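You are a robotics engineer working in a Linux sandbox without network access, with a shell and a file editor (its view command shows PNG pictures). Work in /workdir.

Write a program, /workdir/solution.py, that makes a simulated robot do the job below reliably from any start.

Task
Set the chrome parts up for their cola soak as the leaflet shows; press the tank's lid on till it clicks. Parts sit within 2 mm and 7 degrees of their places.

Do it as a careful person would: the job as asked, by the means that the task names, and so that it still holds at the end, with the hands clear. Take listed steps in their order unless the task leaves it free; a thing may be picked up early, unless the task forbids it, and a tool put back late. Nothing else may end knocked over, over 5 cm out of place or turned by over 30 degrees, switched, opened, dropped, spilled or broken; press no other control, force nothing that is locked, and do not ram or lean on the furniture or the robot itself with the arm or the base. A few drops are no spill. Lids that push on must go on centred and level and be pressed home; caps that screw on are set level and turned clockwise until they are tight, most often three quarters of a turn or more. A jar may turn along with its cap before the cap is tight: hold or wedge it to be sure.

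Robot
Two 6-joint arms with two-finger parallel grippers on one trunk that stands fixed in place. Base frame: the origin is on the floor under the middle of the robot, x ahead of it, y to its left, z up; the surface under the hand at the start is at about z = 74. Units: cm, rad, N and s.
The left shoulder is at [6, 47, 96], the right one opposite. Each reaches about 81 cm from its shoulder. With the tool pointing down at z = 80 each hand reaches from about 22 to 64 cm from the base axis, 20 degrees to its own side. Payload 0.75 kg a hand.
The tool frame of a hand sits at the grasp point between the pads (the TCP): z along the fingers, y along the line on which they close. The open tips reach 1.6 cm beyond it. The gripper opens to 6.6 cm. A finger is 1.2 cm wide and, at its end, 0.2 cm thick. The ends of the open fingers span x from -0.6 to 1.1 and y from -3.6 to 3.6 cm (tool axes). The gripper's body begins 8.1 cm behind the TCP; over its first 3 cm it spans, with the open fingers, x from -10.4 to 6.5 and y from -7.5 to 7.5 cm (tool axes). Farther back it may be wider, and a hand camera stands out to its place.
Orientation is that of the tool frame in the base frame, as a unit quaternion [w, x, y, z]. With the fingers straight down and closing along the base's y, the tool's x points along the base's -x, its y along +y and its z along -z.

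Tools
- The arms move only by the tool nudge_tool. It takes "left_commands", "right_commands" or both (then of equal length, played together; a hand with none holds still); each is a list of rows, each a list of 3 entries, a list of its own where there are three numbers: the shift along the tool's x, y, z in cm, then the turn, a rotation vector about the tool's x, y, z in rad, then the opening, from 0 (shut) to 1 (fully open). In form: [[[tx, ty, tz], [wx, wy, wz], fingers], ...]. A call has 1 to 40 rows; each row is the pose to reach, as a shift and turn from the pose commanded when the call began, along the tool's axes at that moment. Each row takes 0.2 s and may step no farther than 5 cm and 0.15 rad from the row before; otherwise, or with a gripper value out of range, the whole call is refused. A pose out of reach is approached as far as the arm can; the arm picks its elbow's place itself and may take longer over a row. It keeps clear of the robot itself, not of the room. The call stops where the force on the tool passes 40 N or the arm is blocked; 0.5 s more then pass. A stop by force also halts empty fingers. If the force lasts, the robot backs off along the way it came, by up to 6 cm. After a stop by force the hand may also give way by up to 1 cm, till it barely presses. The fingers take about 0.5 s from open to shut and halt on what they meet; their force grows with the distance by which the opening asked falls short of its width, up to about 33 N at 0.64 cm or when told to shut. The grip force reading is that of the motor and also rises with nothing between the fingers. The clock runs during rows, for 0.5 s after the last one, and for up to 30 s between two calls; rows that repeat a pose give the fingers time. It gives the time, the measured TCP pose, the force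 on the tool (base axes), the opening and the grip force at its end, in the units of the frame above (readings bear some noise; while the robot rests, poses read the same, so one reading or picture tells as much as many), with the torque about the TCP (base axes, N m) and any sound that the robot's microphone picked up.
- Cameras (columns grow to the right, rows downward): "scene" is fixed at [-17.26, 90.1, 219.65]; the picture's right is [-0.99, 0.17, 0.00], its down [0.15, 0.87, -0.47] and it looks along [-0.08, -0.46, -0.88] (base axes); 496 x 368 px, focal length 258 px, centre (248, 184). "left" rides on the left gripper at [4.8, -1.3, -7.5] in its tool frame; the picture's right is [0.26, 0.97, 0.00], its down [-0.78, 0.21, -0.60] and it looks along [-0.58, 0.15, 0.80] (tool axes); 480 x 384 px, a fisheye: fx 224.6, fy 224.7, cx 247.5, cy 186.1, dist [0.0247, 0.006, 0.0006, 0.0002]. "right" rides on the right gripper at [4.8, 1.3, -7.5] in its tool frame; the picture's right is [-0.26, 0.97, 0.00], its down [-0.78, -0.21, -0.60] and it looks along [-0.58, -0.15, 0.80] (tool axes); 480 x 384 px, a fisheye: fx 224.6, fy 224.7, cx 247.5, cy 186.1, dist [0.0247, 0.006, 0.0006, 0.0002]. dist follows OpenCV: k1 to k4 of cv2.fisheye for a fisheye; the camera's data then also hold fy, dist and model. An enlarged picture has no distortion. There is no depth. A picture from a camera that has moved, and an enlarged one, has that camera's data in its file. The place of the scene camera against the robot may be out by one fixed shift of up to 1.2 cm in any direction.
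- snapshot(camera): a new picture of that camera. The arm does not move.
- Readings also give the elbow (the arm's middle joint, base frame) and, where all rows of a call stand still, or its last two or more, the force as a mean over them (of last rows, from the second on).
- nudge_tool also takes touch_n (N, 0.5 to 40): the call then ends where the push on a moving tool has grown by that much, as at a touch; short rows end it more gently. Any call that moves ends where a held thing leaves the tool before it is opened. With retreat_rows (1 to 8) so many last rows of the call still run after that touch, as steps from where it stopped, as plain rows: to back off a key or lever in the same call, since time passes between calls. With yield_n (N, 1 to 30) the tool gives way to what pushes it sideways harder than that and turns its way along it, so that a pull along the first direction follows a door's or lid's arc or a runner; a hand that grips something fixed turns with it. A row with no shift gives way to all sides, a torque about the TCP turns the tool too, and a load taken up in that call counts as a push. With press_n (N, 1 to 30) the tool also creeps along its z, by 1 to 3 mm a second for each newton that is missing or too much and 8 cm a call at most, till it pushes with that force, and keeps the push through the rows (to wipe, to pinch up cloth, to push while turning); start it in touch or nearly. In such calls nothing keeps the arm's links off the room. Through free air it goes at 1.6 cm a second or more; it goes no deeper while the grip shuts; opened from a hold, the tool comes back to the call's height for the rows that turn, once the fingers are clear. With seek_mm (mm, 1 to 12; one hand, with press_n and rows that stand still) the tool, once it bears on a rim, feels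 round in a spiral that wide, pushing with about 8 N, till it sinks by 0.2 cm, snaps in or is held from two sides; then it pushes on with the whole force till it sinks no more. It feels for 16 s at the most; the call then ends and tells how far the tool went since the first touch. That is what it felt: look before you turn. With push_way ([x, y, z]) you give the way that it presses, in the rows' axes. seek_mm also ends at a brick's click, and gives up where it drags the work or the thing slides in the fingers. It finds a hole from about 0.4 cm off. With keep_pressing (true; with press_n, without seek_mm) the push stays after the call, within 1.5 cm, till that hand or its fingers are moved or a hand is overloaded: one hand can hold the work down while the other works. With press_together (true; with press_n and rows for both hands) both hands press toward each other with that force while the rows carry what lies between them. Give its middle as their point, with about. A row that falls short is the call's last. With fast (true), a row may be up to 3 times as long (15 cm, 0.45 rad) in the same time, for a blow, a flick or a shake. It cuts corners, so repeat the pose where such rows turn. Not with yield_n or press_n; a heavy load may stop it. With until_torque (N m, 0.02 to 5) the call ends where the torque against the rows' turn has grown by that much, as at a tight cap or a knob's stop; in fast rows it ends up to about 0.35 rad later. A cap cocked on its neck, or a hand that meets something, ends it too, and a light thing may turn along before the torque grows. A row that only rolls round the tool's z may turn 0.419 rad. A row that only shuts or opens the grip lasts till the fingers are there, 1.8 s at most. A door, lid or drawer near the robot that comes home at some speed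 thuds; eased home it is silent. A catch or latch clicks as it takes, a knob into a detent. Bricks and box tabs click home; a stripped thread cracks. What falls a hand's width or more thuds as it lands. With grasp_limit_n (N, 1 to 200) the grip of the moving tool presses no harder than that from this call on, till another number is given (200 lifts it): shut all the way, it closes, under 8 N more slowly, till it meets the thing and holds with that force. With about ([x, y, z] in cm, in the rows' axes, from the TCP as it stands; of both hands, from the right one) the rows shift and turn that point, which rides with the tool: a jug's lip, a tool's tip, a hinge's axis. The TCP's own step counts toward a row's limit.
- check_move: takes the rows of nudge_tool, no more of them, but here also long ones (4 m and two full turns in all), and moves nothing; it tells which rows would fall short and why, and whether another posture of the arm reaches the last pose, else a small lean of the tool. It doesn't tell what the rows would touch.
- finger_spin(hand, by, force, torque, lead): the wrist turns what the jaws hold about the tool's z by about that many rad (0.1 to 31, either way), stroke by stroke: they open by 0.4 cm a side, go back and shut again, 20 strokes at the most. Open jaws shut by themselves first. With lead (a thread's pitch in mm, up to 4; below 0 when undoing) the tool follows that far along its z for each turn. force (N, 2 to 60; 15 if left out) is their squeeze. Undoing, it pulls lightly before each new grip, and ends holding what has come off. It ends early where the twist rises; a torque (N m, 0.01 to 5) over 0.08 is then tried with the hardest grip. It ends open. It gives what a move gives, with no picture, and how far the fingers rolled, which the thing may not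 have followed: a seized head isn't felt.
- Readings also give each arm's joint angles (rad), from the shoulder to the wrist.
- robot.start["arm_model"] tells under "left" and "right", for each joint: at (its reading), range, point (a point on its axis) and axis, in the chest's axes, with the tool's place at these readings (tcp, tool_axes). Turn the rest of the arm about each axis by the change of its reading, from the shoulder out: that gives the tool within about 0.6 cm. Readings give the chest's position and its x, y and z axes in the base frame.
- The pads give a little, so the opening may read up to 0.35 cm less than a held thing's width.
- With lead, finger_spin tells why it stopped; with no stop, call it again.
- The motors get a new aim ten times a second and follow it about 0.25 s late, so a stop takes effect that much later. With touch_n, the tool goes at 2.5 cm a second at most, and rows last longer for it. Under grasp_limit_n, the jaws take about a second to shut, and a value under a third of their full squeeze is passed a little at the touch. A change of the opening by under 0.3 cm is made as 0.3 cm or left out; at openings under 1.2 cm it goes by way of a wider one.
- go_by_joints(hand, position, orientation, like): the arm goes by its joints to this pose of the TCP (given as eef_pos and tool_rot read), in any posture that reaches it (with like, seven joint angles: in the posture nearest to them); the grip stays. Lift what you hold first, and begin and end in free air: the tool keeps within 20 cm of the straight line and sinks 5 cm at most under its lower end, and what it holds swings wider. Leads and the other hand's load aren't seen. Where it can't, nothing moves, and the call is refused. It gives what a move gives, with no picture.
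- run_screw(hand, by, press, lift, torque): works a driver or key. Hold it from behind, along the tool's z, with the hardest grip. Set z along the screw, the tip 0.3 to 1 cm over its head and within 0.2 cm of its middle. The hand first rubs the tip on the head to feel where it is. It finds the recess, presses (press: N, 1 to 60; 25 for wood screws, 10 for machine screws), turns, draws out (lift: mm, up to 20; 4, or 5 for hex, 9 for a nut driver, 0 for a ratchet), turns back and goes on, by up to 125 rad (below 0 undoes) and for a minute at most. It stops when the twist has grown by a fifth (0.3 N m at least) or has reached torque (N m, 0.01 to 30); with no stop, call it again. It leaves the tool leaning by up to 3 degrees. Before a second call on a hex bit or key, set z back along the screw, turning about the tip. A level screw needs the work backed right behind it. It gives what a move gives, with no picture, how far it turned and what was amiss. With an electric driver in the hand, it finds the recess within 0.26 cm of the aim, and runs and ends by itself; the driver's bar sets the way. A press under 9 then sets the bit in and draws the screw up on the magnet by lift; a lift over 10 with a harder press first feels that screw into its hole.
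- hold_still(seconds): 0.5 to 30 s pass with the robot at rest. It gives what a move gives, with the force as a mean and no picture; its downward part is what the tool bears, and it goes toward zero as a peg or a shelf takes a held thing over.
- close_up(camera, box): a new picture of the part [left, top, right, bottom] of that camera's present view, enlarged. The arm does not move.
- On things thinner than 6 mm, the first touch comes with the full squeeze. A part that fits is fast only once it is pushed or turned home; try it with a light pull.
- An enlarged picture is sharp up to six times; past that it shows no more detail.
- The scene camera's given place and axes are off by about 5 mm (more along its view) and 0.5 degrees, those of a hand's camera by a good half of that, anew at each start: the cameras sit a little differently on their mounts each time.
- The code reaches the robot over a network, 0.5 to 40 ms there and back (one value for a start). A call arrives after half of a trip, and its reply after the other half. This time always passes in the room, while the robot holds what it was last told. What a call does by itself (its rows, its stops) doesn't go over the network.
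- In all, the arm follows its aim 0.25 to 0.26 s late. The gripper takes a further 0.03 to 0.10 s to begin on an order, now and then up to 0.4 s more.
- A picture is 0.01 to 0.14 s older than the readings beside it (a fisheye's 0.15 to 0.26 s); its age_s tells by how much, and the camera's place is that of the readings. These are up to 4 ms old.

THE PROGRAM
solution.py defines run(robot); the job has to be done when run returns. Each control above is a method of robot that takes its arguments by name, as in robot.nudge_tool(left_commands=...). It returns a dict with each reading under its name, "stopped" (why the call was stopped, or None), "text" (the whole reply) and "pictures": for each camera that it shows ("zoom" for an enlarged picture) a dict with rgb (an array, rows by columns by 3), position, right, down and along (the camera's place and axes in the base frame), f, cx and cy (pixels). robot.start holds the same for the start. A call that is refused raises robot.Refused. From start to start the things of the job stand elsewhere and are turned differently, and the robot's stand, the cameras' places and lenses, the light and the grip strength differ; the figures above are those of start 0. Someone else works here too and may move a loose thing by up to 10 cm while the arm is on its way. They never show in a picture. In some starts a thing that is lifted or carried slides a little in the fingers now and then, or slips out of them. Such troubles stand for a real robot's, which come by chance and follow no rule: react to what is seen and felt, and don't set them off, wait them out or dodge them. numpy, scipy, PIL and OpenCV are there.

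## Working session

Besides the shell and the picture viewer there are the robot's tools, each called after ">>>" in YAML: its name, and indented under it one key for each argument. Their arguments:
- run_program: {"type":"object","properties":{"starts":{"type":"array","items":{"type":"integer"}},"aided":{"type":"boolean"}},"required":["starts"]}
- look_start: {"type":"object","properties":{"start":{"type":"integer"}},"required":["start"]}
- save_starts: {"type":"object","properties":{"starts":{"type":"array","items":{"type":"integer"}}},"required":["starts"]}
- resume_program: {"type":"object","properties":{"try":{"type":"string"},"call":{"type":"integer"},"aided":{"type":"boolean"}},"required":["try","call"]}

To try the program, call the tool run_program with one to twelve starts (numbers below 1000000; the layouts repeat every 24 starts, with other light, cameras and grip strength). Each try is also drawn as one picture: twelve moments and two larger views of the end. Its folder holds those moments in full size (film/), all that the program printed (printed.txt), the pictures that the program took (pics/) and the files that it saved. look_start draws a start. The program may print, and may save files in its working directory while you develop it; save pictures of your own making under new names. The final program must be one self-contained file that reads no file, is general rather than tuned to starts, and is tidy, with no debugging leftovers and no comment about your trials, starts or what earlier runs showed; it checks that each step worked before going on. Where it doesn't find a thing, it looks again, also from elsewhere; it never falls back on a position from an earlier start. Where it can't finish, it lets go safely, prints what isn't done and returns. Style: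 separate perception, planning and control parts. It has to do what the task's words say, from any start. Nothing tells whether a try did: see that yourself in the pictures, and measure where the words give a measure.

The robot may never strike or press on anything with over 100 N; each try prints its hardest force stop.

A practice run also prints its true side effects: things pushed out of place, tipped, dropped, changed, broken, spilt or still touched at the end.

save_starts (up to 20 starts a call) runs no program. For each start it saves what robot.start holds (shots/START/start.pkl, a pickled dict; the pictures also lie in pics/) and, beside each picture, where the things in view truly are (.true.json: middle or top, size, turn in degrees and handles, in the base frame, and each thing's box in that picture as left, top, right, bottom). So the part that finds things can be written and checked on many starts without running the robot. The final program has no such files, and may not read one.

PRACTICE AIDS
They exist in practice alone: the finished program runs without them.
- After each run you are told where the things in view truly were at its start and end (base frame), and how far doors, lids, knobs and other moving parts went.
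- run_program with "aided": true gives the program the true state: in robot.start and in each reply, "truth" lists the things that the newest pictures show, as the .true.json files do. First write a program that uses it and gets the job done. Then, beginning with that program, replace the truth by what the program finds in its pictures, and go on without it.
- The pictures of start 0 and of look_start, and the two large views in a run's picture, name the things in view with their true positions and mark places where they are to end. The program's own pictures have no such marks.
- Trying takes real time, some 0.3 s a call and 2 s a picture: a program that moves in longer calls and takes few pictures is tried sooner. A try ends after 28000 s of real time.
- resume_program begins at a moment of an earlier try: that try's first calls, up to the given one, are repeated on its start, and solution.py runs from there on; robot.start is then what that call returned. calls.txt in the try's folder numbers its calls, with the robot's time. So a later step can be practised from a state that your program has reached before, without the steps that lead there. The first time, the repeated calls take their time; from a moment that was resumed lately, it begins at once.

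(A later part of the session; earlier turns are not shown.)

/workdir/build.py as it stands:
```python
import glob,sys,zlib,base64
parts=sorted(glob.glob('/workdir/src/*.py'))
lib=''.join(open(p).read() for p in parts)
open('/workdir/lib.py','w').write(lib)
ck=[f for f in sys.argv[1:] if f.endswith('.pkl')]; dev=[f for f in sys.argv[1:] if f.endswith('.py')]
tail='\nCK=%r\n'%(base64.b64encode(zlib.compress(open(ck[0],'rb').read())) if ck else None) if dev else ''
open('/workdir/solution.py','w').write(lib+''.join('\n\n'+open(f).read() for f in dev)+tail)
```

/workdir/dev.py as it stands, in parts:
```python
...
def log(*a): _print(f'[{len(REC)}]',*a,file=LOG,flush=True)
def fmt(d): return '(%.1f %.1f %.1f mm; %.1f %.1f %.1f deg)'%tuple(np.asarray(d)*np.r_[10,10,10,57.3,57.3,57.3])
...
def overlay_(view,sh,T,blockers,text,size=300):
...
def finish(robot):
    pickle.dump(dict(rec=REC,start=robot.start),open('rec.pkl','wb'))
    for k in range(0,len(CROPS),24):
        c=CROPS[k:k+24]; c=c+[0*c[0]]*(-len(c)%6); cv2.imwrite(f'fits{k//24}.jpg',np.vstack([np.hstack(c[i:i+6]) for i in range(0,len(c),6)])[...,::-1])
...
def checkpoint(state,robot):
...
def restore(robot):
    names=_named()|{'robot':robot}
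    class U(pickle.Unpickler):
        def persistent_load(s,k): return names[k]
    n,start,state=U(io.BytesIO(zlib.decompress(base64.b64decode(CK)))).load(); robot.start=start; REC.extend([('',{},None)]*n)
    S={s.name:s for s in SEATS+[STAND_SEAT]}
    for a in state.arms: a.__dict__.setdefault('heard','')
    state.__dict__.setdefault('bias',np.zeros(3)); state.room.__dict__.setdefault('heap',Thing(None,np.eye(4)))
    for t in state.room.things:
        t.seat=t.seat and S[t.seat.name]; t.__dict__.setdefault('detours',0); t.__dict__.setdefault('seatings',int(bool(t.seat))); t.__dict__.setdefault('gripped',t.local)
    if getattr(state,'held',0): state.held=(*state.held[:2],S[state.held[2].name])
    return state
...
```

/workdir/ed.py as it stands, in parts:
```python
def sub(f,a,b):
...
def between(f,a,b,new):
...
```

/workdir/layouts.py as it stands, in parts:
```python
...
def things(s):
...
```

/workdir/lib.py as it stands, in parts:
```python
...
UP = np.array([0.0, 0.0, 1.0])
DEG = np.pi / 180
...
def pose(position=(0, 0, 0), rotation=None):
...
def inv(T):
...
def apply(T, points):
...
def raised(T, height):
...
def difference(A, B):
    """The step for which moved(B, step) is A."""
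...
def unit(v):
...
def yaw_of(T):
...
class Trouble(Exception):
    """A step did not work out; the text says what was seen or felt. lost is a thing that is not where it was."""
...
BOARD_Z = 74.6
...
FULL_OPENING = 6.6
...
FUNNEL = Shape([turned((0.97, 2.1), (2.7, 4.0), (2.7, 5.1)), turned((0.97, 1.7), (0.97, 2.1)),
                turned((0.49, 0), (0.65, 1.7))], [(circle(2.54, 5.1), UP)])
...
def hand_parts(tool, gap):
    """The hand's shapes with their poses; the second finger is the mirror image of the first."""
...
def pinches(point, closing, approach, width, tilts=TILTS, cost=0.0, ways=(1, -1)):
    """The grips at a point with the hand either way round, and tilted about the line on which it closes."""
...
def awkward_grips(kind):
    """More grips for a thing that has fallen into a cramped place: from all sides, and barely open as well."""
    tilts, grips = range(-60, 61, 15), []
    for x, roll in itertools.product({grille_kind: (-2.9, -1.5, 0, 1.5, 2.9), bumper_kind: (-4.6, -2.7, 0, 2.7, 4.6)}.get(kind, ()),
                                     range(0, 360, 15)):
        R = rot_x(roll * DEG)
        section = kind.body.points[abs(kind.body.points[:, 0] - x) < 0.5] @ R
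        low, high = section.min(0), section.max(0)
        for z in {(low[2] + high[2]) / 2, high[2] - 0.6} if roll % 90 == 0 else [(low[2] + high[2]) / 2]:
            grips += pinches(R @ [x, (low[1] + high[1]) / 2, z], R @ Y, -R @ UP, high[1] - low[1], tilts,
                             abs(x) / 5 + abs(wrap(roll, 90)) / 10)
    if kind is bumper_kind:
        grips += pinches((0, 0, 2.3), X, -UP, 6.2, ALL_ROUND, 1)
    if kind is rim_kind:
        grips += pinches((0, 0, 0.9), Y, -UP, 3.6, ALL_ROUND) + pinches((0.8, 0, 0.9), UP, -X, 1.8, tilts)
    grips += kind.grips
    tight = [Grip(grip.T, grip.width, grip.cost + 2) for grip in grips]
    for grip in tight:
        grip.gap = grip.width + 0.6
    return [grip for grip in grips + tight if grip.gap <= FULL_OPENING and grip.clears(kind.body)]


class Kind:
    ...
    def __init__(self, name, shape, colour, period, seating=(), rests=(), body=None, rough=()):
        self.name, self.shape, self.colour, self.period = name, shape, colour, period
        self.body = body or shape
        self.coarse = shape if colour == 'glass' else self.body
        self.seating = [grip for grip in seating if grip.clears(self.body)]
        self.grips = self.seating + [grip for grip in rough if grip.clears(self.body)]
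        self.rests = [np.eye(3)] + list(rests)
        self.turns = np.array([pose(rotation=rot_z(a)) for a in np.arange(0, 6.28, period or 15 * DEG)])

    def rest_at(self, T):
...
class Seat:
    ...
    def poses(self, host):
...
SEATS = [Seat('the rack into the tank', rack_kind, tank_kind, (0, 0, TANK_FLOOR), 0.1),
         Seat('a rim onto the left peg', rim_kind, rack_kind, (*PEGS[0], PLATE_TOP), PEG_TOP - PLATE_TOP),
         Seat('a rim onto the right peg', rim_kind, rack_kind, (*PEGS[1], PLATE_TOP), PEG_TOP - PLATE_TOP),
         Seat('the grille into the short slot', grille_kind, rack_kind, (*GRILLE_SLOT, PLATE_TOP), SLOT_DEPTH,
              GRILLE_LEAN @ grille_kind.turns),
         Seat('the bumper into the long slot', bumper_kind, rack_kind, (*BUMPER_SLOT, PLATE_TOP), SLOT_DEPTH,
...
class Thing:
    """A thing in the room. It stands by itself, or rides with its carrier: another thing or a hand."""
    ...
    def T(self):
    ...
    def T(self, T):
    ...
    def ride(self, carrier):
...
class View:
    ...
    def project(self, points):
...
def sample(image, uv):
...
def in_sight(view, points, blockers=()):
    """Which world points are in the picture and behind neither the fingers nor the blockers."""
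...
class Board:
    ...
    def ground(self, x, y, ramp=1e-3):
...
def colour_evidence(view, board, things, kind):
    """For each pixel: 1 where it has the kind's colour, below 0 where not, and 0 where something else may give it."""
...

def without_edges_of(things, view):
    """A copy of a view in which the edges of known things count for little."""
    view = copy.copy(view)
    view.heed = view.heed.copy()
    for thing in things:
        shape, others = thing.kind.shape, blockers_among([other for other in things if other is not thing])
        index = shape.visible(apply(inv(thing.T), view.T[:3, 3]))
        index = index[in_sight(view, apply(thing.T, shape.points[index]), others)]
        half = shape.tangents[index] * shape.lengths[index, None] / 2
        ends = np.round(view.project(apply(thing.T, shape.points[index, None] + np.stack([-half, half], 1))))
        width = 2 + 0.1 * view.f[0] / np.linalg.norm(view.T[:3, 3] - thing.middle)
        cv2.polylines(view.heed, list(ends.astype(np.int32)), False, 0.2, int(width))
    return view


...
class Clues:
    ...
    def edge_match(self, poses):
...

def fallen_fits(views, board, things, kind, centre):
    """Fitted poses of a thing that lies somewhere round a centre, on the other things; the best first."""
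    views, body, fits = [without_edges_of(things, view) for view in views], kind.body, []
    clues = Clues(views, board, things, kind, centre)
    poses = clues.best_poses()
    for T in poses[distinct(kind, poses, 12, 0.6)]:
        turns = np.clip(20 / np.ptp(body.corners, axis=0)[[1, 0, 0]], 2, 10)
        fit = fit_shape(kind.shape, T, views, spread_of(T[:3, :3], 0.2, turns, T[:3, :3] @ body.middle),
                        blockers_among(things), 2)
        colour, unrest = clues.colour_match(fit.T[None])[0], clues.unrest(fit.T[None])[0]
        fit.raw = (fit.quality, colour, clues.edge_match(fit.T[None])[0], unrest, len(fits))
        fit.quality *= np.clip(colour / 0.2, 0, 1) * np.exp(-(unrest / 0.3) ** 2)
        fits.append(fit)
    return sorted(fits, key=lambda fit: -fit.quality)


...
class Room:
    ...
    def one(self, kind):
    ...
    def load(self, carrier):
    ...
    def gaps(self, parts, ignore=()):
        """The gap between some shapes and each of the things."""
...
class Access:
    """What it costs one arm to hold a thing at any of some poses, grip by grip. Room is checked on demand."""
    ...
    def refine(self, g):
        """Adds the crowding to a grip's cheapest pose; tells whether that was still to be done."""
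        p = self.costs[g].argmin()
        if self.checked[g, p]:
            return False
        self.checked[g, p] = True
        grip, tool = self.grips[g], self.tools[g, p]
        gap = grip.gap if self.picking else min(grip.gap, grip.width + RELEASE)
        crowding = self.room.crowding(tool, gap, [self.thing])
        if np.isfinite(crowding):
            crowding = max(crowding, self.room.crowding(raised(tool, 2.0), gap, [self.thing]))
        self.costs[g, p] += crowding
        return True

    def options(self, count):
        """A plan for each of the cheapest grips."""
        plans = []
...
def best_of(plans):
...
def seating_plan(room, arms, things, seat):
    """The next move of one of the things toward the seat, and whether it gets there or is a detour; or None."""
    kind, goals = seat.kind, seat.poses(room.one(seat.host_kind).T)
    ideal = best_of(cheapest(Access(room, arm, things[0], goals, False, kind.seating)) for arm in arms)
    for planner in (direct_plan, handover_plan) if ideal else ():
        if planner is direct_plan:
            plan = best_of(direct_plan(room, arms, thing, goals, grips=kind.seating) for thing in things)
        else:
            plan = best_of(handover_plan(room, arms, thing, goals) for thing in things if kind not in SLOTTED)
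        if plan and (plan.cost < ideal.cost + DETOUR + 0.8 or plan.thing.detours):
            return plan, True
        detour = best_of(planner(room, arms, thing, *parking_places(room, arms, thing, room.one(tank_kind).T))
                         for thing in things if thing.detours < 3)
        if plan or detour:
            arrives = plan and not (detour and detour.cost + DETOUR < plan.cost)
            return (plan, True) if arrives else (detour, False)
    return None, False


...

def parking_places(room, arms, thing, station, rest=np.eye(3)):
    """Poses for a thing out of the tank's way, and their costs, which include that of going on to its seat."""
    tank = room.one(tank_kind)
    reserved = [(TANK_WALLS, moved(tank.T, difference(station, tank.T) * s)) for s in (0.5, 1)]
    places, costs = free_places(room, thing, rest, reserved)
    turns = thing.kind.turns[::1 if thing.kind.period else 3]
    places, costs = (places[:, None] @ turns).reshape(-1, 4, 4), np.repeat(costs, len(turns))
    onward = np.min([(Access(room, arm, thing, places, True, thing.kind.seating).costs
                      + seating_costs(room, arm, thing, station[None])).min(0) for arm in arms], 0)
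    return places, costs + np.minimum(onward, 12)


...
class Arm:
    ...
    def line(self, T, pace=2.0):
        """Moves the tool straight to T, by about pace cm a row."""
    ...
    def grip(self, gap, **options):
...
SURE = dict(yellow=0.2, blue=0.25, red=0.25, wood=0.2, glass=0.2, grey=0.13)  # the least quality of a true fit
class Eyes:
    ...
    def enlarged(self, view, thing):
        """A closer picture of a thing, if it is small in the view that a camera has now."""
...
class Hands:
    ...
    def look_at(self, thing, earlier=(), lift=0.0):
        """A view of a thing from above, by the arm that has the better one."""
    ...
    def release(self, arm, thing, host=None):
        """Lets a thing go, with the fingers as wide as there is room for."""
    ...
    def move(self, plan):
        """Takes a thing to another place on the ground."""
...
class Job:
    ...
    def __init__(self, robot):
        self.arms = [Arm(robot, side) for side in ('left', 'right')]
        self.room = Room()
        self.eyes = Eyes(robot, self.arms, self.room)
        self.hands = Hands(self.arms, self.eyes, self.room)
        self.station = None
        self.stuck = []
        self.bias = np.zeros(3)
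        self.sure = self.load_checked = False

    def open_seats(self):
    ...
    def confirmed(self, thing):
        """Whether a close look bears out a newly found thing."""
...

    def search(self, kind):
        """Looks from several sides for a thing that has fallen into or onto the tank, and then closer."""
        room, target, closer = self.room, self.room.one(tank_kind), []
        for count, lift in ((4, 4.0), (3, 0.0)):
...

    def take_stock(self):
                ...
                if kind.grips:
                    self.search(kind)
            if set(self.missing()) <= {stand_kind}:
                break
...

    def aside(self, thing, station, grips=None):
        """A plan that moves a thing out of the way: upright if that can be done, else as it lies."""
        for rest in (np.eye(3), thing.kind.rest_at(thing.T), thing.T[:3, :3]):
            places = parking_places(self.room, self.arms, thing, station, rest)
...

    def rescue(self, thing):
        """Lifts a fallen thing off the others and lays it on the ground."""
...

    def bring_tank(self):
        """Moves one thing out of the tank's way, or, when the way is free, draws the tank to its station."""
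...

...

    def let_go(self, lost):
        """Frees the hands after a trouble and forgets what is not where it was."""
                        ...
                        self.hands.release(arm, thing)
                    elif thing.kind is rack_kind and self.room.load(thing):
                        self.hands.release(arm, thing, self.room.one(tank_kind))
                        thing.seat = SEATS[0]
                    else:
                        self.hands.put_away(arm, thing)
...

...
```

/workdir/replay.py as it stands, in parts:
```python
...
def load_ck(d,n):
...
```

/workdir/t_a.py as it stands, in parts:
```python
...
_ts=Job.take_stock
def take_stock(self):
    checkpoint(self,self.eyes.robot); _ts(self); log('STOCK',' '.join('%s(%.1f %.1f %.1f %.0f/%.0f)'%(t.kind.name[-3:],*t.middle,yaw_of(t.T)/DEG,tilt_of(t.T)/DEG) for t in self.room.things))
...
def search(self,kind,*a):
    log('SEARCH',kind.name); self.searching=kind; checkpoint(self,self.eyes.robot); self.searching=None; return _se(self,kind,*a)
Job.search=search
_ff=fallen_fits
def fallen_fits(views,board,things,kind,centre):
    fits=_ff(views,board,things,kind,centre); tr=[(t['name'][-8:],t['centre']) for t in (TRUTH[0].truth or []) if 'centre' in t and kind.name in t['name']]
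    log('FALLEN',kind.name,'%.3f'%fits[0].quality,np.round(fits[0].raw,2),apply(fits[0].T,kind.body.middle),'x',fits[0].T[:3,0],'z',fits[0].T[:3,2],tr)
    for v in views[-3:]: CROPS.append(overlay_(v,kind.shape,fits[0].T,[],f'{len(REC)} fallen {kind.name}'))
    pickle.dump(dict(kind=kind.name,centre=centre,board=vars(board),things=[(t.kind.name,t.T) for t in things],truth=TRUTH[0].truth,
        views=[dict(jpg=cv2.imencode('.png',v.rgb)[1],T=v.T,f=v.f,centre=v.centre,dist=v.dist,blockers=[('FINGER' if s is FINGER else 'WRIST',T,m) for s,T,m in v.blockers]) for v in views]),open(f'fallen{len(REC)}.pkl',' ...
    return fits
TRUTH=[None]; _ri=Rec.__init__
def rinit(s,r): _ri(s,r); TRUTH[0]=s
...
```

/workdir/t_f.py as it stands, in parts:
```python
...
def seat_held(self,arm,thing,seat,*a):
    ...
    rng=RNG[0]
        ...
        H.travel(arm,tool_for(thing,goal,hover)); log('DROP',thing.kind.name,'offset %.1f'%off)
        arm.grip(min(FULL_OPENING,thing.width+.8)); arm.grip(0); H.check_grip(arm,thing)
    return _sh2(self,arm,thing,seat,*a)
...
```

```bash
cd /workdir && cat src/30_view.py src/45_detect.py; cat replay.py | head -60
```

```text
# ======================================================================================
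# Perception: pictures and the board's grid
# ======================================================================================

class View:
    """One picture with its camera model. T is the camera's pose (x right, y down, z ahead)."""

    def __init__(self, picture, T):
        self.rgb = picture['rgb']
        self.T = T
        self.f = np.array([picture['f'], picture.get('fy', picture['f'])], float)
        self.centre = np.array([picture['cx'], picture['cy']], float) - 0.5
        self.dist = np.array(picture['dist']) if picture.get('model') == 'fisheye' else None
        self.camera, self.blockers = None, []
        self.heed = np.ones(self.rgb.shape[:2], np.float32)
        self.features = None

    def _stretch(self, angle):
        k, a = self.dist, angle * angle
        return 1 + a * (k[0] + a * (k[1] + a * (k[2] + a * k[3])))

    def pixels(self, d):
        """Pixels of points given in the camera's frame."""
        if self.dist is None:
            return self.centre + self.f * d[..., :2] / np.maximum(d[..., 2:], 1e-3)
        radius = np.hypot(d[..., 0], d[..., 1]) + 1e-12
        angle = np.arctan2(radius, d[..., 2])
        return self.centre + self.f * d[..., :2] * (angle * self._stretch(angle) / radius)[..., None]

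    def project(self, points):
        return self.pixels(apply(inv(self.T), points))

    def rays(self, uv):
        """Unit rays through pixels, in the camera's frame."""
        m = (np.asarray(uv, float) - self.centre) / self.f
        if self.dist is None:
            return unit(np.concatenate([m, np.ones_like(m[..., :1])], -1))
        radius = np.linalg.norm(m, axis=-1) + 1e-12
        angle = radius
        for _ in range(6):
            angle = radius / self._stretch(angle)
        return np.concatenate([m * (np.sin(angle) / radius)[..., None], np.cos(angle)[..., None]], -1)

    def on_plane(self, uv, z):
        d = self.rays(uv) @ self.T[:3, :3].T
        return self.T[:3, 3] + d * ((z - self.T[2, 3]) / np.minimum(d[..., 2], -1e-3))[..., None]


def grid_strokes(view):
    """Points on thin bright lines over green: their rays, the planes through the lines, their strength."""
    image = view.rgb.astype(np.float32)
    soft = cv2.GaussianBlur(image, (0, 0), 2)
    green = (soft[..., 1] > 1.25 * soft[..., 0] + 3) & (soft[..., 1] > 1.05 * soft[..., 2]) & (soft[..., 1] > 18)
    green = cv2.erode(green.astype(np.uint8), np.ones((7, 7), np.uint8)) > 0
    light = cv2.GaussianBlur(np.log(image.sum(2) + 20), (0, 0), 1)
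    green &= light - cv2.erode(light, np.ones((11, 11), np.uint8)) < 0.5  # sharp edges have a halo like a line
    gy, gx = np.gradient(light)
    (gxy, gxx), gyy = np.gradient(gx), np.gradient(gy, axis=0)
    a, b = (cv2.GaussianBlur(g, (0, 0), 1.3) for g in ((gxx - gyy) / 2, gxy))
    angle = 0.5 * np.arctan2(-b, -a)
    nx, ny = np.cos(angle), np.sin(angle)
    bend = gxx * nx * nx + 2 * gxy * nx * ny + gyy * ny * ny
    t = -(gx * nx + gy * ny) / np.minimum(bend, -1e-6)
    keep = green & (bend < -0.006) & (np.hypot(a, b) > 0.0025) & (abs(t * nx) < 0.55) & (abs(t * ny) < 0.55)
    row, col = np.nonzero(keep)
    uv = np.stack([col + (t * nx)[keep], row + (t * ny)[keep]], 1)
    rays = view.rays(uv)
    planes = unit(np.cross(rays, view.rays(uv + np.stack([-ny[keep], nx[keep]], 1))))
    steep = rays @ view.T[2, :3] < -0.4
    return rays[steep], planes[steep], -bend[keep][steep]


def fit_grid(view, origin, rough):
    """The camera's pose as the board's grid shows it, with its information matrix, or None.

    origin is a crossing of two heavy lines. With rough, view.T may be several degrees and cm out."""
    rays, planes, strength = grid_strokes(view)
    if len(rays) < 150:
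        return None
    R, p = view.T[:3, :3], view.T[:3, 3] - [origin[0], origin[1], BOARD_Z]
    for scale in (0.15, 0.1, 0.08, 0.06, 0.05, 0.05) if rough else (0.05,):
        normals = planes @ R.T
        along = (abs(normals[:, 1]) < abs(normals[:, 0])).astype(int)
        error = normals[np.arange(len(along)), along]
        if rough:
            J, w = np.cross(normals, np.eye(3)[along]), 1 / (1 + (error / scale) ** 2) ** 2
            R = rot_exp(-np.linalg.solve(J.T @ (J * w[:, None]) + 0.5 * np.eye(3), J.T @ (w * error))) @ R
    keep = abs(error) < 0.15
    if keep.sum() < 100:
        return None
    rays, axis, strength = rays[keep], 1 - along[keep], strength[keep]
    index = np.arange(len(rays))

    d = rays @ R.T
    slope, w = -d[index, axis] / d[:, 2], d[:, 2] ** 4
    heights = p[2] + np.arange(-1, 1.01, 0.025) * (2.5 if rough else 0.7)
    waves = np.stack([np.exp(2j * np.pi * (np.outer(heights, slope[axis == k]) + p[k]) / GRID_PITCH) @ w[axis == k]
                      for k in (0, 1)], 1)
    best = abs(waves).sum(1).argmax()
    p = np.r_[p[:2] - np.angle(waves[best]) * GRID_PITCH / (2 * np.pi), heights[best]]

    for scale in np.geomspace(4, 0.5, 24):
        d = rays @ R.T
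        reach = -p[2] / np.minimum(d[:, 2], -0.1)
        spot = (p + d * reach[:, None])[index, axis]
        G = np.eye(3)[axis]
        G[:, 2] = d[index, axis] * reach / p[2]
        per_cm = view.f[0] / reach / np.linalg.norm(G, axis=1)
        J = np.hstack([G, np.cross(d * reach[:, None], G)]) * per_cm[:, None]
        error = wrap(spot, GRID_PITCH) * per_cm
        w = np.minimum(1, per_cm / 8) ** 2 / (1 + (error / scale) ** 2) ** 2
        info = J.T @ (J * w[:, None])
        step = -np.linalg.solve(info + np.diag([10, 10, 10, 2e4, 2e4, 2e4]), J.T @ (w * error))
        p, R = p + step[:3], rot_exp(step[3:]) @ R
    good = abs(error) < 1
    if (abs(error) < 0.4).mean() < 0.65 or min((good & (axis == k)).sum() for k in (0, 1)) < 50:
        return None

    for k in (0, 1) if rough else ():
        clear = good & (axis == k) & (per_cm > 5)
        line = np.round(spot[clear] / GRID_PITCH).astype(int) % 5
        weight = (strength / np.minimum(per_cm, 12))[clear]
        heavy = np.array([np.median(weight[line == n]) if (line == n).sum() > 10 else 0 for n in range(5)])
        if heavy.min() == 0 or heavy.max() < 1.2 * np.sort(heavy)[-2]:
            return None
        p[k] -= GRID_PITCH * ((heavy.argmax() + 2) % 5 - 2)
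    return pose(p + [origin[0], origin[1], BOARD_Z], R), info


def ground_spread(board, kind, T, shift, turn):
    """How far a thing on the ground may be from T; across the board's edge its tilt is unsure as well."""
    rise, tilt = (0.15, min(6, 15 / kind.body.radius)) if board.astride(kind.body, T) else (0.03, 0.4)
    tilt = tilt if T[2, 2] > 0.9 else max(tilt, 4)
    return spread_of(np.eye(3), (shift, shift, rise), (tilt, tilt, turn), T[:3, :3] @ kind.body.middle)


def clearest_views(views, shape, T, count):
    """The views that show most of a shape at a pose."""
    points = apply(T, shape.points[::4])
    return sorted(views, key=lambda view: -in_sight(view, points).mean()
                  / np.linalg.norm(view.T[:3, 3] - points.mean(0)))[:count]


def chrome_share(views, shape, T):
    """How much of a shape's top is without colour in the views, as chrome is that mirrors the ceiling."""
    facing = shape.face_normals @ T[2, :3]
    points = apply(T, shape.face_points[facing > facing.max() - 0.15])
    colours = np.vstack([sample(view.rgb, view.project(points)[:, None])[in_sight(view, points), 0] for view in views])
    return colour_masks(colours)['grey'].sum() / max(len(colours), 1)


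def shows_spokes(view, T):
    """Whether the upper face of the rim at T shows five spokes."""
    angles = np.arange(80) * 2 * np.pi / 80
    rings = np.array([np.c_[r * np.cos(angles), r * np.sin(angles), np.full(80, 0.85)] for r in (0.75, 0.95, 1.15, 1.35)])
    points = apply(T, RIM.middle) + np.sign(T[2, 2]) * rings @ T[:3, :3].T
    power = abs(np.fft.rfft(sample(edge_features(view), view.project(points))[..., 0].mean(0)) / 80) ** 2
    return power[[5, 10, 15]].sum() > 0.45 * (power[3:20].sum() + 1e-4)


def free_spots(overhead, board, things):
    """Which spots of the work area are not covered by the things."""
    free = ((overhead.spots[..., 0] < board.near + 30) & (overhead.spots[..., 1] > board.right)).astype(np.uint8)
    for thing in things:
        cells = (apply(thing.T, thing.kind.body.corners)[:, 1::-1] - overhead.spots[0, 0, 1::-1]) / Overhead.CELL
        cv2.fillConvexPoly(free, cv2.convexHull(np.round(cells).astype(np.int32)), 0)
    return free > 0


def fit_in_survey(views, board, kind, T):
    """Fits a thing that rests near T in the views that show it best."""
    views = clearest_views(views, kind.coarse, T, 4)
    fit = fit_shape(kind.coarse, T, views, ground_spread(board, kind, T, 0.2, 15 / kind.body.radius), starts=2)
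    if kind.colour == 'grey':
        fit.quality *= min(1, chrome_share(views, kind.coarse, fit.T) / 0.7)
    return fit


def relocated(views, board, thing):
    """The best fit of a thing that is as high as it was, but may stand anywhere."""
    overhead = Overhead(views, board)
    guesses = overhead.matches(thing.kind, np.eye(3), free_spots(overhead, board, []), 4, thing.T[2, 3] - BOARD_Z)
    return max((fit_in_survey(views, board, thing.kind, T) for T in guesses + [thing.T]), key=lambda fit: fit.quality)


def candidates(overhead, board, kind, known, refuted):
    """Fitted poses at which a thing of a kind may lie clear of the known things, the best first."""
    free, fits = free_spots(overhead, board, known), []
    refuted = [thing for thing in refuted if thing.kind is kind]
    for rest in kind.rests:
        for T in overhead.matches(kind, rest, free, len(refuted) + (5 if kind.colour == 'grey' else 2)):
            guesses = [board.rested(kind.body, T)]
            if board.astride(kind.body, T):
                guesses.append(raised(T, BOARD_Z - apply(T, kind.body.corners)[:, 2].min()))
            fit = max((fit_in_survey(overhead.views, board, kind, guess) for guess in guesses), key=lambda fit: fit.quality)
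            fit.quality *= 1 if rest[2, 2] > 0.1 else 0.6 if kind is rim_kind else 0.85
            tried = any(np.linalg.norm(apply(fit.T, kind.body.middle) - thing.middle) < 0.6
                        and abs(fit.T[2, 2] - thing.T[2, 2]) < 0.5 for thing in refuted)
            clear = all(gap_between(kind.body, fit.T, thing.kind.body, thing.T) > -0.2 for thing in known)
            if fit.quality > 0.15 and clear and not tried:
                fits.append(fit)
    return sorted(fits, key=lambda fit: -fit.quality)[:6]


def detect(views, board, kinds, known, refuted=()):
    """The things of these kinds that the views show. Chrome parts look alike, so they are shared out together."""
    overhead, things = Overhead(views, board), []
    chrome = [kind for kind in kinds if kind.colour == 'grey']
    for kind in kinds:
        for fit in candidates(overhead, board, kind, known + things, refuted)[:1] if kind not in chrome else ():
            things.append(Thing(kind, fit.T))
    found = {kind: candidates(overhead, board, kind, known + things, refuted) for kind in set(chrome)}
    clash = {(a, b) for (first, a), (second, b)
             in itertools.product([(kind, fit) for kind in found for fit in found[kind]], repeat=2)
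             if a is b or gap_between(first.body, a.T, second.body, b.T) < -0.2}
    choices = itertools.product(*(found[kind] + [None] for kind in chrome))
    best = max((fits for fits in choices if clash.isdisjoint(itertools.combinations(fits, 2))),
               key=lambda fits: sum(fit.quality for fit in fits if fit))
    return things + [Thing(kind, fit.T) for kind, fit in zip(chrome, best) if fit]
from draw import *
import pickle,glob,re,time,lib
from layouts import things
class End(Exception): pass
Arm.heard=""
class Replay:
    class Refused(Exception): pass
    def __init__(s,d):
        s.d=d; D=pickle.load(open(d+'/rec.pkl','rb')); s.rec=D['rec']; s.start=D['start']; s.i=0
        s.files=sorted(glob.glob(d+'/pics/*.png')); s.files=[f for f in s.files if not f.split('/')[-1].startswith('000')]
        s.off=0; s.files.sort(key=lambda f:int(f.split('/')[-1].split('_')[0])); s.pic={}; k=0
        for i,(n,_,r) in enumerate(s.rec):
            if r and r.get('pictures'): s.pic[i]=s.files[k] if k<len(s.files) else None; k+=1
    def reply(s,i):
        r=dict(s.rec[i][2])
        if i in s.pic: r['pictures']={c:dict(p,rgb=np.ascontiguousarray(cv2.imread(s.pic[i])[...,::-1])) for c,p in r['pictures'].items()}
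        return r
    def __getattr__(s,n):
        def f(**k):
            while s.i<len(s.rec) and s.rec[s.i][0]!=n: s.i+=1
            if s.i>=len(s.rec): raise End
            s.i+=1
            if s.rec[s.i-1][2] is None: raise s.Refused()
            return s.reply(s.i-1)
        return f
def first_survey(d):
    R=Replay(d); arms=[Arm(R,x) for x in('left','right')]; shots={a:[] for a in arms}; seen=[]
    for i,(n,k,r) in enumerate(R.rec):
        if n=='snapshot':
            a=arms[k['camera']=='right']
            if len(seen)==14 or (seen and seen[-1]=='right' and a.side=='left'): break
            a.read(R.rec[i-1][2]); shots[a].append(Shot(R.reply(i)['pictures'][a.side],a.q,a.opening)); seen.append(a.side)
    origin,views=calibrate(arms,shots); B=Board(views,origin); [B.mute(v) for v in views]
    tr=[t for t in things(int(re.search(r'start(\d+)',d)[1])%24) if 'size' in t]; yc=[t for t in tr if t['name'].endswith('tank')][0]['centre'][1]
    return arms,B,views,tr,wrap(origin-[39.8,yc],10)
def load_ck(d,n):
    "the job at a checkpoint, with a Replay as its robot"
    R=Replay(d); names=dict(vars(lib),robot=R)
    class U(pickle.Unpickler):
        def persistent_load(s,k): return names[k] if isinstance(k,str) else names[k[0]][k[1]]
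    _,_,job=U(open(f'{d}/ck{n}.pkl','rb')).load(); R.i=n; return job,R
def fmt(d): return '(%.1f %.1f %.1f mm; %.1f %.1f %.1f deg)'%tuple(np.asarray(d)*np.r_[10,10,10,57.3,57.3,57.3])
def views_of(job,R,a,b):
    "yields (call,arm,view) for each snapshot"
    for i in range(a,b):
        n,k,r=R.rec[i]
        if r and 'left_joint angles' in r and n not in('snapshot','close_up'):
            for x in job.arms: x.read(r)
        if n=='snapshot':
            arm=job.arms[k['camera']=='right']; shot=Shot(R.reply(i)['pictures'][arm.side],arm.q,arm.opening); c=arm.cal.camera(arm.q); ok=anchor(arm.cal,shot,job.room.board.origin); v=shot.view(arm.cal); job.room.board.mute(v); v.ok=ok; v.fix=difference(v.T,c); yield i+1,arm,v
```

```bash
cd /workdir && cat ed.py && grep -n "def sample" -A12 src/*.py | head -30 && grep -n "def in_sight" -A14 src/*.py && grep -n "def sight_mask" -A12 src/*.py && grep -n "class Board" -A62 src/40_find.py
```

```text
def sub(f,a,b):
    f='/workdir/src/'+[x for x in __import__('os').listdir('/workdir/src') if x.startswith(f)][0] if f[:2].isdigit() else f
    s=open(f).read(); assert s.count(a)==1,(f,a,s.count(a)); open(f,'w').write(s.replace(a,b))
def between(f,a,b,new):
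    f='/workdir/src/'+[x for x in __import__('os').listdir('/workdir/src') if x.startswith(f)][0] if f[:2].isdigit() else f
    s=open(f).read(); assert s.count(a)==1,(f,a,s.count(a)); i=s.index(a); j=s.index(b,i+1) if b else len(s); open(f,'w').write(s[:i]+new+s[j:])
src/35_fit.py:15:def sample(image, uv):
src/35_fit.py-16-    uv = uv.astype(np.float32)
src/35_fit.py-17-    flat = uv.reshape(len(uv), -1, 2)
src/35_fit.py-18-    values = cv2.remap(image, flat[..., 0], flat[..., 1], cv2.INTER_LINEAR, borderMode=cv2.BORDER_REPLICATE)
src/35_fit.py-19-    return values.reshape(uv.shape[:-1] + image.shape[2:])
src/35_fit.py-20-
src/35_fit.py-21-
src/35_fit.py-22-def in_sight(view, points, blockers=()):
src/35_fit.py-23-    """Which world points are in the picture and behind neither the fingers nor the blockers."""
src/35_fit.py-24-    local = apply(inv(view.T), points)
src/35_fit.py-25-    uv = view.pixels(local)
src/35_fit.py-26-    seen = ((uv > 3) & (uv < np.array(view.rgb.shape[1::-1]) - 4)).all(1) & (unit(local)[:, 2] > 0.5)
src/35_fit.py-27-    for shape, T, margin in view.blockers + list(blockers):
src/35_fit.py:22:def in_sight(view, points, blockers=()):
src/35_fit.py-23-    """Which world points are in the picture and behind neither the fingers nor the blockers."""
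src/35_fit.py-24-    local = apply(inv(view.T), points)
src/35_fit.py-25-    uv = view.pixels(local)
src/35_fit.py-26-    seen = ((uv > 3) & (uv < np.array(view.rgb.shape[1::-1]) - 4)).all(1) & (unit(local)[:, 2] > 0.5)
src/35_fit.py-27-    for shape, T, margin in view.blockers + list(blockers):
src/35_fit.py-28-        back = inv(T)
src/35_fit.py-29-        seen[seen] = ~shape.hides(apply(back, points[seen]), apply(back, view.T[:3, 3]), margin)
src/35_fit.py-30-    return seen
src/35_fit.py-31-
src/35_fit.py-32-
src/35_fit.py-33-class Edges:
src/35_fit.py-34-    """The picture edges that lie near a shape's visible edge points, as distances in cm across them."""
src/35_fit.py-35-
src/35_fit.py-36-    PEAKS = 5
src/40_find.py:16:def sight_mask(view):
src/40_find.py-17-    """1 where a picture shows the room, 0 where it shows the hand or lies outside the lens's circle."""
src/40_find.py-18-    height, width = view.rgb.shape[:2]
src/40_find.py-19-    uv = np.dstack(np.meshgrid(np.arange(1.5, width, 4), np.arange(1.5, height, 4)))
src/40_find.py-20-    seen = in_sight(view, apply(view.T, 30 * view.rays(uv.reshape(-1, 2)))).reshape(uv.shape[:2])
src/40_find.py-21-    return cv2.resize(cv2.erode(seen.astype(np.float32), np.ones((3, 3))), (width, height))
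src/40_find.py-22-
src/40_find.py-23-
src/40_find.py-24-def edge_directions(view, mask, faint):
src/40_find.py-25-    """A picture's edges as the cosine and sine of twice their bearing in the world.
src/40_find.py-26-
src/40_find.py-27-    Edges within the board's green count for little, unless faint edges are looked for."""
src/40_find.py-28-    features = edge_features(view)
117:class Board:
118-    """The green board's near and side edges, found in the views, and the height of the ground."""
119-
120-    def __init__(self, views, origin):
121-        self.origin = origin
122-        x, y = np.meshgrid(origin[0] + np.arange(21, 69, GRID_PITCH), origin[1] + np.arange(-59, 60, GRID_PITCH),
123-                           indexing='ij')
124-        points = np.dstack([x, y, np.full(x.shape, BOARD_Z)]).reshape(-1, 3)
125-        votes = np.zeros(len(points))
126-        for view in views:
127-            seen = in_sight(view, points) & (unit(view.T[:3, 3] - points)[:, 2] > 0.5)
128-            green = colour_masks(sample(cv2.blur(view.rgb, (5, 5)), view.project(points[seen])[:, None])[:, 0])['green']
129-            votes[seen] += np.where(green, 1, -0.6)
130-        votes = np.sign(votes).reshape(x.shape)
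131-        near = np.cumsum(votes[::-1, abs(y[0]) < 25].sum(1))[::-1].argmax()
132-        right = np.convolve(votes[near:].sum(0), np.ones(int(BOARD_WIDTH / GRID_PITCH)), 'valid').argmax()
133-        self.near, self.right = x[near, 0] - GRID_PITCH / 2, y[0, right] - GRID_PITCH / 2
134-        self.left = self.right + BOARD_WIDTH
135-
136-    def mute(self, view):
137-        """Keeps the board's own edges in a picture from being taken for those of a thing."""
138-        corners = np.array([(70, self.left), (self.near, self.left), (self.near, self.right), (70, self.right)])
139-        border = np.vstack([np.linspace(a, b, 80) for a, b in zip(corners, corners[1:])])
140-        for z in (BOARD_Z, TABLE_Z):
141-            points = np.c_[border, np.full(len(border), z)]
142-            shown = apply(inv(view.T), points)[:, 2] > 2
143-            widths = 2 + 0.08 * view.f[0] / np.linalg.norm(points - view.T[:3, 3], axis=1)
144-            uv = np.round(view.project(points)).astype(int).tolist()
145-            for k in np.nonzero(shown[1:] & shown[:-1])[0]:
146-                cv2.line(view.heed, uv[k], uv[k + 1], 0, int(widths[k]))
147-
148-    def beyond(self, x, y):
149-        """How far a spot lies outside the board; below zero on it."""
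150-        return np.maximum(self.near - x, np.maximum(y - self.left, self.right - y))
151-
152-    def ground(self, x, y, ramp=1e-3):
153-        return BOARD_Z + (TABLE_Z - BOARD_Z) * np.clip(self.beyond(x, y) / ramp, 0, 1)
154-
155-    def astride(self, shape, T):
156-        """Whether a shape lies across the board's edge, or nearly."""
157-        x, y, _ = apply(T, shape.corners).T
158-        return np.ptp(np.sign(self.beyond(x, y) + [[-0.8], [0.8]])) > 0
159-
160-    def rested(self, shape, T):
161-        """T lowered and tilted till the shape rests on the ground, over the board's edge as the case may be."""
162-        points = apply(T, np.vstack([shape.corners, shape.points]))
163-        arms = points[:, :2] - apply(T, shape.middle)[:2]
164-        lifts = self.ground(points[:, 0], points[:, 1]) - points[:, 2]
165-        low = points[:, 2] < points[:, 2].min() + 0.7
166-        arms, lifts = arms[low], lifts[low]
167-        if np.ptp(self.ground(points[low, 0], points[low, 1])) > 0.3:
168-            plane = linprog([1, 0, 0], -np.c_[np.ones(len(arms)), arms], -lifts,
169-                            bounds=[(None, None), (-0.35, 0.35), (-0.35, 0.35)]).x
170-            foot = np.r_[apply(T, shape.middle)[:2], points[:, 2].min()]
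171-            return pose(foot + [0, 0, plane[0]], rot_exp([plane[2], -plane[1], 0])) @ shifted(T, -foot)
172-        return shifted(T, [0, 0, lifts.max()])
```

```bash
cd /workdir && cp -r src src_bak8 && cat > e1.py <<'EOF'
from ed import *
sub('65','''        crowding = self.room.crowding(tool, gap, [self.thing])
        if np.isfinite(crowding):
            crowding = max(crowding, self.room.crowding(raised(tool, 2.0), gap, [self.thing]))
        self.costs[g, p] += crowding
''','''        crowding = self.room.crowding(tool, gap, [self.thing])
        if np.isfinite(crowding):
            crowding = max(crowding, self.room.crowding(raised(tool, 2.0), gap, [self.thing]))
        for closing in np.arange(grip.width, gap, 0.6) if self.picking else ():
            if np.isfinite(crowding) and self.room.gaps(hand_parts(tool, closing)[:2], [self.thing]).min() < 0:
                crowding = np.inf
        self.costs[g, p] += crowding
''')
sub('65','def parking_places(room, arms, thing, station, rest=np.eye(3)):','def parking_places(room, arms, thing, station, rest):')
sub('65','''        detour = best_of(planner(room, arms, thing, *parking_places(room, arms, thing, room.one(tank_kind).T))
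                         for thing in things if thing.detours < 3)''','''        detour = best_of(planner(room, arms, thing, *parking_places(room, arms, thing, station, kind.parked))
                         for thing in things if thing.detours < 3)''')
sub('65','''    kind, goals = seat.kind, seat.poses(room.one(seat.host_kind).T)
''','''    kind, goals, station = seat.kind, seat.poses(room.one(seat.host_kind).T), room.one(tank_kind).T
''')
sub('25','''        self.rests = [np.eye(3)] + list(rests)
''','''        self.rests = [np.eye(3)] + list(rests)
        self.parked = self.rests[1 if shape is FUNNEL else 0]  # a funnel does not stand on its spout
''')
sub('25','''    if kind is rim_kind:
''','''    if kind is rack_kind:
        grips += [grip for x in (-0.5, 0, 0.5) for grip in pinches((x, 0, 3.9), Y, -UP, 1.0, cost=1)]
    if kind is rim_kind:
''')
sub('47','''def without_edges_of(''','''def colour_spot(views, board, things, kind):
    """The spot on the board at which the views show most of a kind's colour that no known thing explains."""
    x, y = np.meshgrid(np.arange(board.near, board.near + 28, 0.4), np.arange(board.right, board.left, 0.4))
    points, shown, seen = np.c_[x.ravel(), y.ravel(), np.full(x.size, BOARD_Z + 2)], 0, 1
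    for view in views:
        weights = in_sight(view, points) * (unit(view.T[:3, 3] - points)[:, 2] > 0.6)
        evidence = sample(colour_evidence(view, board, things, kind), view.project(points)[:, None])[:, 0]
        shown, seen = shown + weights * np.maximum(evidence, 0), seen + weights
    spot = ndimage.gaussian_filter((shown / seen).reshape(x.shape), kind.body.radius / 0.8).argmax()
    return np.r_[points[spot, :2], BOARD_Z]


def without_edges_of(''')
between('90','    def search(self, kind):','    def take_stock','''    def look_round(self, target, count, lift):
        """Enlarged views of a thing from several sides."""
        views, closer = [], []
        for _ in range(count):
            views.append(self.hands.look_at(target, views, lift))
            closer.append(self.eyes.enlarged(views[-1], target))
        return closer

    def search(self, kind, survey):
        """Looks for a thing that has fallen onto others: round the tank and where its colour shows, then closer."""
        room, areas, finds = self.room, [self.room.one(tank_kind)], []
        spot = colour_spot(survey, room.board, room.things, kind)
        if np.linalg.norm(spot - areas[0].T[:3, 3]) > 9:
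            areas.append(Thing(tank_kind, pose(spot)))
        for area in areas:
            views = self.look_round(area, 4, 4.0)
            finds.append((fallen_fit(views, room.board, room.things, kind, area.middle), views, area))
        fit, views, area = max(finds, key=lambda find: find[0].quality)
        if fit.quality > 0.6 * SURE[kind.colour]:
            views += self.look_round(Thing(kind, fit.T), 3, 0.0)
            fit = fallen_fit(views, room.board, room.things, kind, area.middle)
        if fit.quality > 0.6 * SURE[kind.colour]:
            room.things.append(Thing(kind, fit.T))
            room.things[-1].ride(room.heap)

''')
sub('90','''                    self.search(kind)
''','''                    self.search(kind, views)
''')
sub('90','for rest in (np.eye(3), thing.kind.rest_at(thing.T), thing.T[:3, :3]):','for rest in (thing.kind.parked, thing.kind.rest_at(thing.T), thing.T[:3, :3]):')
between('90','    def rescue(self, thing):','    def bring_tank','''    def cramped_move(self, thing):
        """A plan that takes a thing out of a cramped place and sets it on the ground, or None."""
        grips = awkward_grips(thing.kind)
        grips = [plan.grip for arm in self.arms
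                 for plan in Access(self.room, arm, thing, thing.T @ thing.kind.turns, True, grips).options(20)]
        return self.aside(thing, self.room.one(tank_kind).T, grips) if grips else None

    def rescue(self, thing):
        """Lays a fallen thing on the ground. Where the tank's walls leave no grip, the rack is lifted out with it."""
        rack = self.room.one(rack_kind)
        on_rack = rack and rack.seat and thing.kind.colour == 'grey' and np.linalg.norm(thing.middle - rack.middle) < 8
        self.rescues += 1
        if (self.rescues < 3 or not on_rack) and (plan := self.cramped_move(thing)):
            self.hands.move(plan)
            self.sure, self.rescues = self.confirmed(thing), 0
        elif on_rack and (plan := self.cramped_move(rack)):
            thing.ride(rack)
            try:
                self.hands.move(plan)
            finally:
                thing.ride(self.room.heap)
            self.sure, self.rescues = False, 0
        else:
            self.rescues = 0
            raise Trouble(f'no hand can get at the fallen {thing.kind.name}')

''')
sub('90','''        self.bias = np.zeros(3)
''','''        self.bias = np.zeros(3)
        self.rescues = 0
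''')
sub('90','''                    elif thing.kind is rack_kind and self.room.load(thing):
                        self.hands.release(arm, thing, self.room.one(tank_kind))
                        thing.seat = SEATS[0]
''','''                    elif thing.kind is rack_kind and self.room.load(thing) and self.hangs_in_tank(thing):
                        self.hands.release(arm, thing, self.room.one(tank_kind))
                        thing.seat = SEATS[0]
''')
sub('90','''    def let_go(self, lost):''','''    def hangs_in_tank(self, rack):
        return np.linalg.norm(rack.T[:3, 3] - apply(self.room.one(tank_kind).T, SEATS[0].local[:3, 3])) < 1.2

    def let_go(self, lost):''')
sub('47','''def fallen_fits(views, board, things, kind, centre):
    """Fitted poses of a thing that lies somewhere round a centre, on the other things; the best first."""''','''def fallen_fit(views, board, things, kind, centre):
    """The best fit of a thing that lies somewhere round a centre, on the other things."""''')
sub('47','''        fit.raw = (fit.quality, colour, clues.edge_match(fit.T[None])[0], unrest, len(fits))
''','')
sub('47','return sorted(fits, key=lambda fit: -fit.quality)','return max(fits, key=lambda fit: fit.quality)')
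between('t_a.py','_ff=fallen_fits','    pickle.dump(','''_ff=fallen_fit
def fallen_fit(views,board,things,kind,centre):
    fit=_ff(views,board,things,kind,centre); tr=[(t['centre'],t.get('tilt')) for t in (TRUTH[0].truth or []) if 'centre' in t and t['name'].endswith(kind.name)]
    log('FALLEN',kind.name,'%.3f'%fit.quality,apply(fit.T,kind.body.middle),'x',fit.T[:3,0],'z',fit.T[:3,2],tr,'centre',centre)
    for v in views[-3:]: CROPS.append(overlay_(v,kind.shape,fit.T,[],f'{len(REC)} fallen {kind.name}'))
''')
sub('t_a.py','    return fits\n','    return fit\n')
sub('t_a.py',"self.searching=kind; checkpoint(self,self.eyes.robot); self.searching=None; ","")
sub('t_f.py',"arm.grip(min(FULL_OPENING,thing.width+.8)); arm.grip(0);","arm.grip(min(FULL_OPENING,thing.width+.8)); arm.line(raised(arm.T,4)); arm.grip(0);")
sub('dev.py',"state.__dict__.setdefault('bias',np.zeros(3));","state.__dict__.setdefault('bias',np.zeros(3)); state.__dict__.setdefault('rescues',0);")
EOF
python3 e1.py && python3 build.py && cat > q45.py <<'EOF'
from replay import *
import sys
for d,n in (('runs/037_start100',946),('runs/037_start100',1049),('runs/037_start100',1168),('runs/037_start101',1152),('runs/037_start101',1379),('runs/037_start101',744),('runs/037_start100',328),('runs/037_start100',649)):
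    job,R=load_ck(d,n); job.rescues=0; th=job.room.load(job.room.heap)[0]; t=time.time()
    p=job.cramped_move(th); rack=job.room.one(rack_kind); t1=time.time(); p2=job.cramped_move(rack)
    print(d[-3:],n,th.kind.name,fmt(difference(inv(rack.T)@th.T,np.eye(4))),p and ('%.1f w%.1f gap %.1f'%(p.cost,p.grip.width,p.grip.gap),p.arm.side),'%.0fs'%(t1-t),'| rack',p2 and ('%.1f'%p2.cost,p2.arm.side,p2.poses[1][:3,3].round(1),round(yaw_of(p2.poses[1])/DEG)),'%.0fs'%(time.time()-t1))
EOF
python3 q45.py
```

```text
100 946 grille (-38.1 26.0 17.0 mm; -88.7 -0.1 -0.2 deg) None 6s | rack ('0.9', 'left', array([51. , 24.8, 74.6]), 180) 1s
100 1049 grille (-37.8 23.6 17.1 mm; -89.7 -0.7 1.4 deg) None 7s | rack ('1.1', 'left', array([59. , 27.3, 74.6]), 0) 1s
100 1168 grille (-38.0 22.0 16.8 mm; -89.1 -0.0 0.3 deg) None 7s | rack ('1.1', 'left', array([59. , 27.3, 74.6]), 0) 1s
101 1152 bumper (16.1 -45.8 13.3 mm; 0.8 -9.8 179.5 deg) None 13s | rack ('0.9', 'left', array([47. , 22.5, 74.6]), 180) 1s
101 1379 bumper (12.2 -54.3 2.9 mm; -0.7 -3.5 -179.8 deg) None 10s | rack ('1.1', 'left', array([47. , 22.5, 74.6]), 180) 1s
101 744 grille (-33.6 27.0 24.8 mm; -74.2 -68.8 105.5 deg) ('6.8 w2.9 gap 4.5', 'left') 7s | rack ('0.9', 'left', array([47. , 22.5, 74.6]), 180) 1s
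100 328 rim (-30.2 13.9 20.7 mm; -21.3 -93.6 60.0 deg) ('3.4 w3.6 gap 5.2', 'left') 6s | rack ('1.1', 'left', array([59. , 24.8, 74.6]), -90) 1s
100 649 rim (-2.1 -38.2 12.1 mm; 32.4 -22.3 69.7 deg) ('2.3 w3.6 gap 5.2', 'left') 5s | rack ('1.1', 'left', array([59. , 24.8, 74.6]), -90) 1s
```

```bash
cd /workdir && python3 build.py dev.py t_a.py runs/037_start100/ck946.pkl
```

```text
(no output)
```

>>> resume_program:
  try: "037_start100"
  call: 946
  aided: true

```text
start 100: the program ran to its end; ended at 2204 s after 555 calls; force stops 0; side effects: none; picture: runs/038_start100/film.png
truly, at the start (base frame, cm): yellow soak rack middle [59.3, 23.5, 76.9], turned -90.0 degrees; large chrome rim middle [50.7, 35.1, 75.5], turned -15.0 degrees; large chrome rim middle [42.4, 20.4, 75.5], turned 116.0 degrees; large chrome grille middle [41.6, 13.6, 76.1], turned 14.0 degrees; long chrome bumper middle [35.9, -2.2, 75.8], turned -153.0 degrees; small red funnel middle [36.6, -16.3, 76.5], turned 47.0 degrees; blue tank lid middle [58.0, -24.4, 76.0], turned -4.0 degrees; wooden funnel stand middle [45.3, -20.5, 75.6], turned -90.0 degrees; glass soak tank middle [57.8, 1.0, 77.7], turned -90.0 degrees
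truly, at the end (base frame, cm): yellow soak rack middle [43.9, 5.7, 77.4], turned -101.0 degrees; large chrome rim middle [43.0, 1.1, 76.4], turned 122.0 degrees; large chrome rim middle [44.8, 10.3, 76.4], turned -14.0 degrees; large chrome grille middle [47.5, 5.1, 77.0], turned -101.0 degrees; long chrome bumper middle [40.4, 6.4, 76.8], turned -101.0 degrees; small red funnel middle [43.9, 5.8, 83.5], turned -67.0 degrees; blue tank lid middle [44.0, 5.7, 81.4], turned 78.0 degrees; shipping label middle [45.5, -43.0, 81.5], turned -90.0 degrees; label feeder middle [48.1, -43.0, 77.7], turned -90.0 degrees; brown carton left wall middle [28.0, -59.0, 74.8], turned to 2.0 degrees (shut 90.0, open 0.0); wooden funnel stand middle [45.3, -20.5, 75.6], turned -90.0 degrees; brown carton left bottom flap middle [19.5, -59.0, 74.8], turned to 0.0 degrees (shut 90.0, open 0.0); brown carton left top flap middle [36.5, -59.0, 74.8], turned to 0.0 degrees (shut 90.0, open 0.0); teal club t-shirt middle [50.4, 54.1, 78.1], its own corners (two of the hem, then the upper outer ends) [[36.9, 58.5, 74.2], [50.5, 55.9, 74.1], [41.9, 46.5, 74.2], [43.5, 62.0, 74.1]], the middle of its top edge [64.4, 53.2, 74.9], 13% lying open; brown carton middle [28.0, -62.5, 74.2], turned -90.0 degrees; brown carton front bottom flap middle [19.1, -62.5, 74.2], turned to 0.0 degrees (shut 90.0, open 0.0)
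truly, parts that move: brown carton left wall turns from 90 (shut) to 0 (open) degrees: 2 at the start, 2 to 2 on the way, 2 at the end; brown carton left bottom flap turns from 90 (shut) to 0 (open) degrees: 0 at the start, 0 to 0 on the way, 0 at the end; brown carton left top flap turns from 90 (shut) to 0 (open) degrees: 0 at the start, 0 to 0 on the way, 0 at the end; brown carton front bottom flap turns from 90 (shut) to 0 (open) degrees: 0 at the start, 0 to 0 on the way, 0 at the end; brown carton front top flap turns from 90 (shut) to 0 (open) degrees: 0 at the start, 0 to 0 on the way, 0 at the end
```

```bash
cd /workdir && grep -E "DROP|FALLEN|TROUBLE|SEARCH|rescue|\] (pick|move|insert|take_stock|check_load|centre)|STOP" runs/038_start100/log.txt | cut -c1-220
```

```text
[946] rescue grille
[946] move left rack 0.9 tilt 13
[946] pick left rack 0.9 tilt 13
[983] take_stock
[1034] SEARCH grille
[1057] FALLEN grille 0.126 [52.61 16.62 80.79] x [ 0.89  0.31 -0.33] z [-0.27  0.95  0.16] [([54.4, 20.9, 76.3], 90)] centre [45.    6.41 77.7 ]
[1079] FALLEN grille 0.356 [54.71 20.63 76.4 ] x [ 1.    0.01 -0.  ] z [-0.01  1.    0.02] [([54.4, 20.9, 76.3], 90)] centre [54.48 20.81 77.7 ]
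[1096] FALLEN grille 0.369 [54.73 20.64 76.33] x [1.   0.01 0.  ] z [-0.01  1.    0.01] [([54.4, 20.9, 76.3], 90)] centre [54.48 20.81 77.7 ]
[1096] rescue grille
[1096] move left grille 6.5 tilt 6
[1096] pick left grille 6.5 tilt 6
[1135] pick left rack 0.2 tilt 6
[1148] insert left rack rack 
[1175] check_load
[1187] move right grille 4.4 tilt 43
[1187] pick right grille 4.4 tilt 43
[1187] pick left grille 0.1 tilt 12
[1242] pick left grille 0.6 tilt 6
[1255] insert left grille grille 
[1306] check_load
[1319] pick left bumper 0.3 tilt 5
[1330] insert left bumper bumper 
[1381] check_load
[1393] pick right lid 1.2 tilt 36
[1447] pick right funnel 0.9 tilt 31
[1462] insert right funnel funnel 
```

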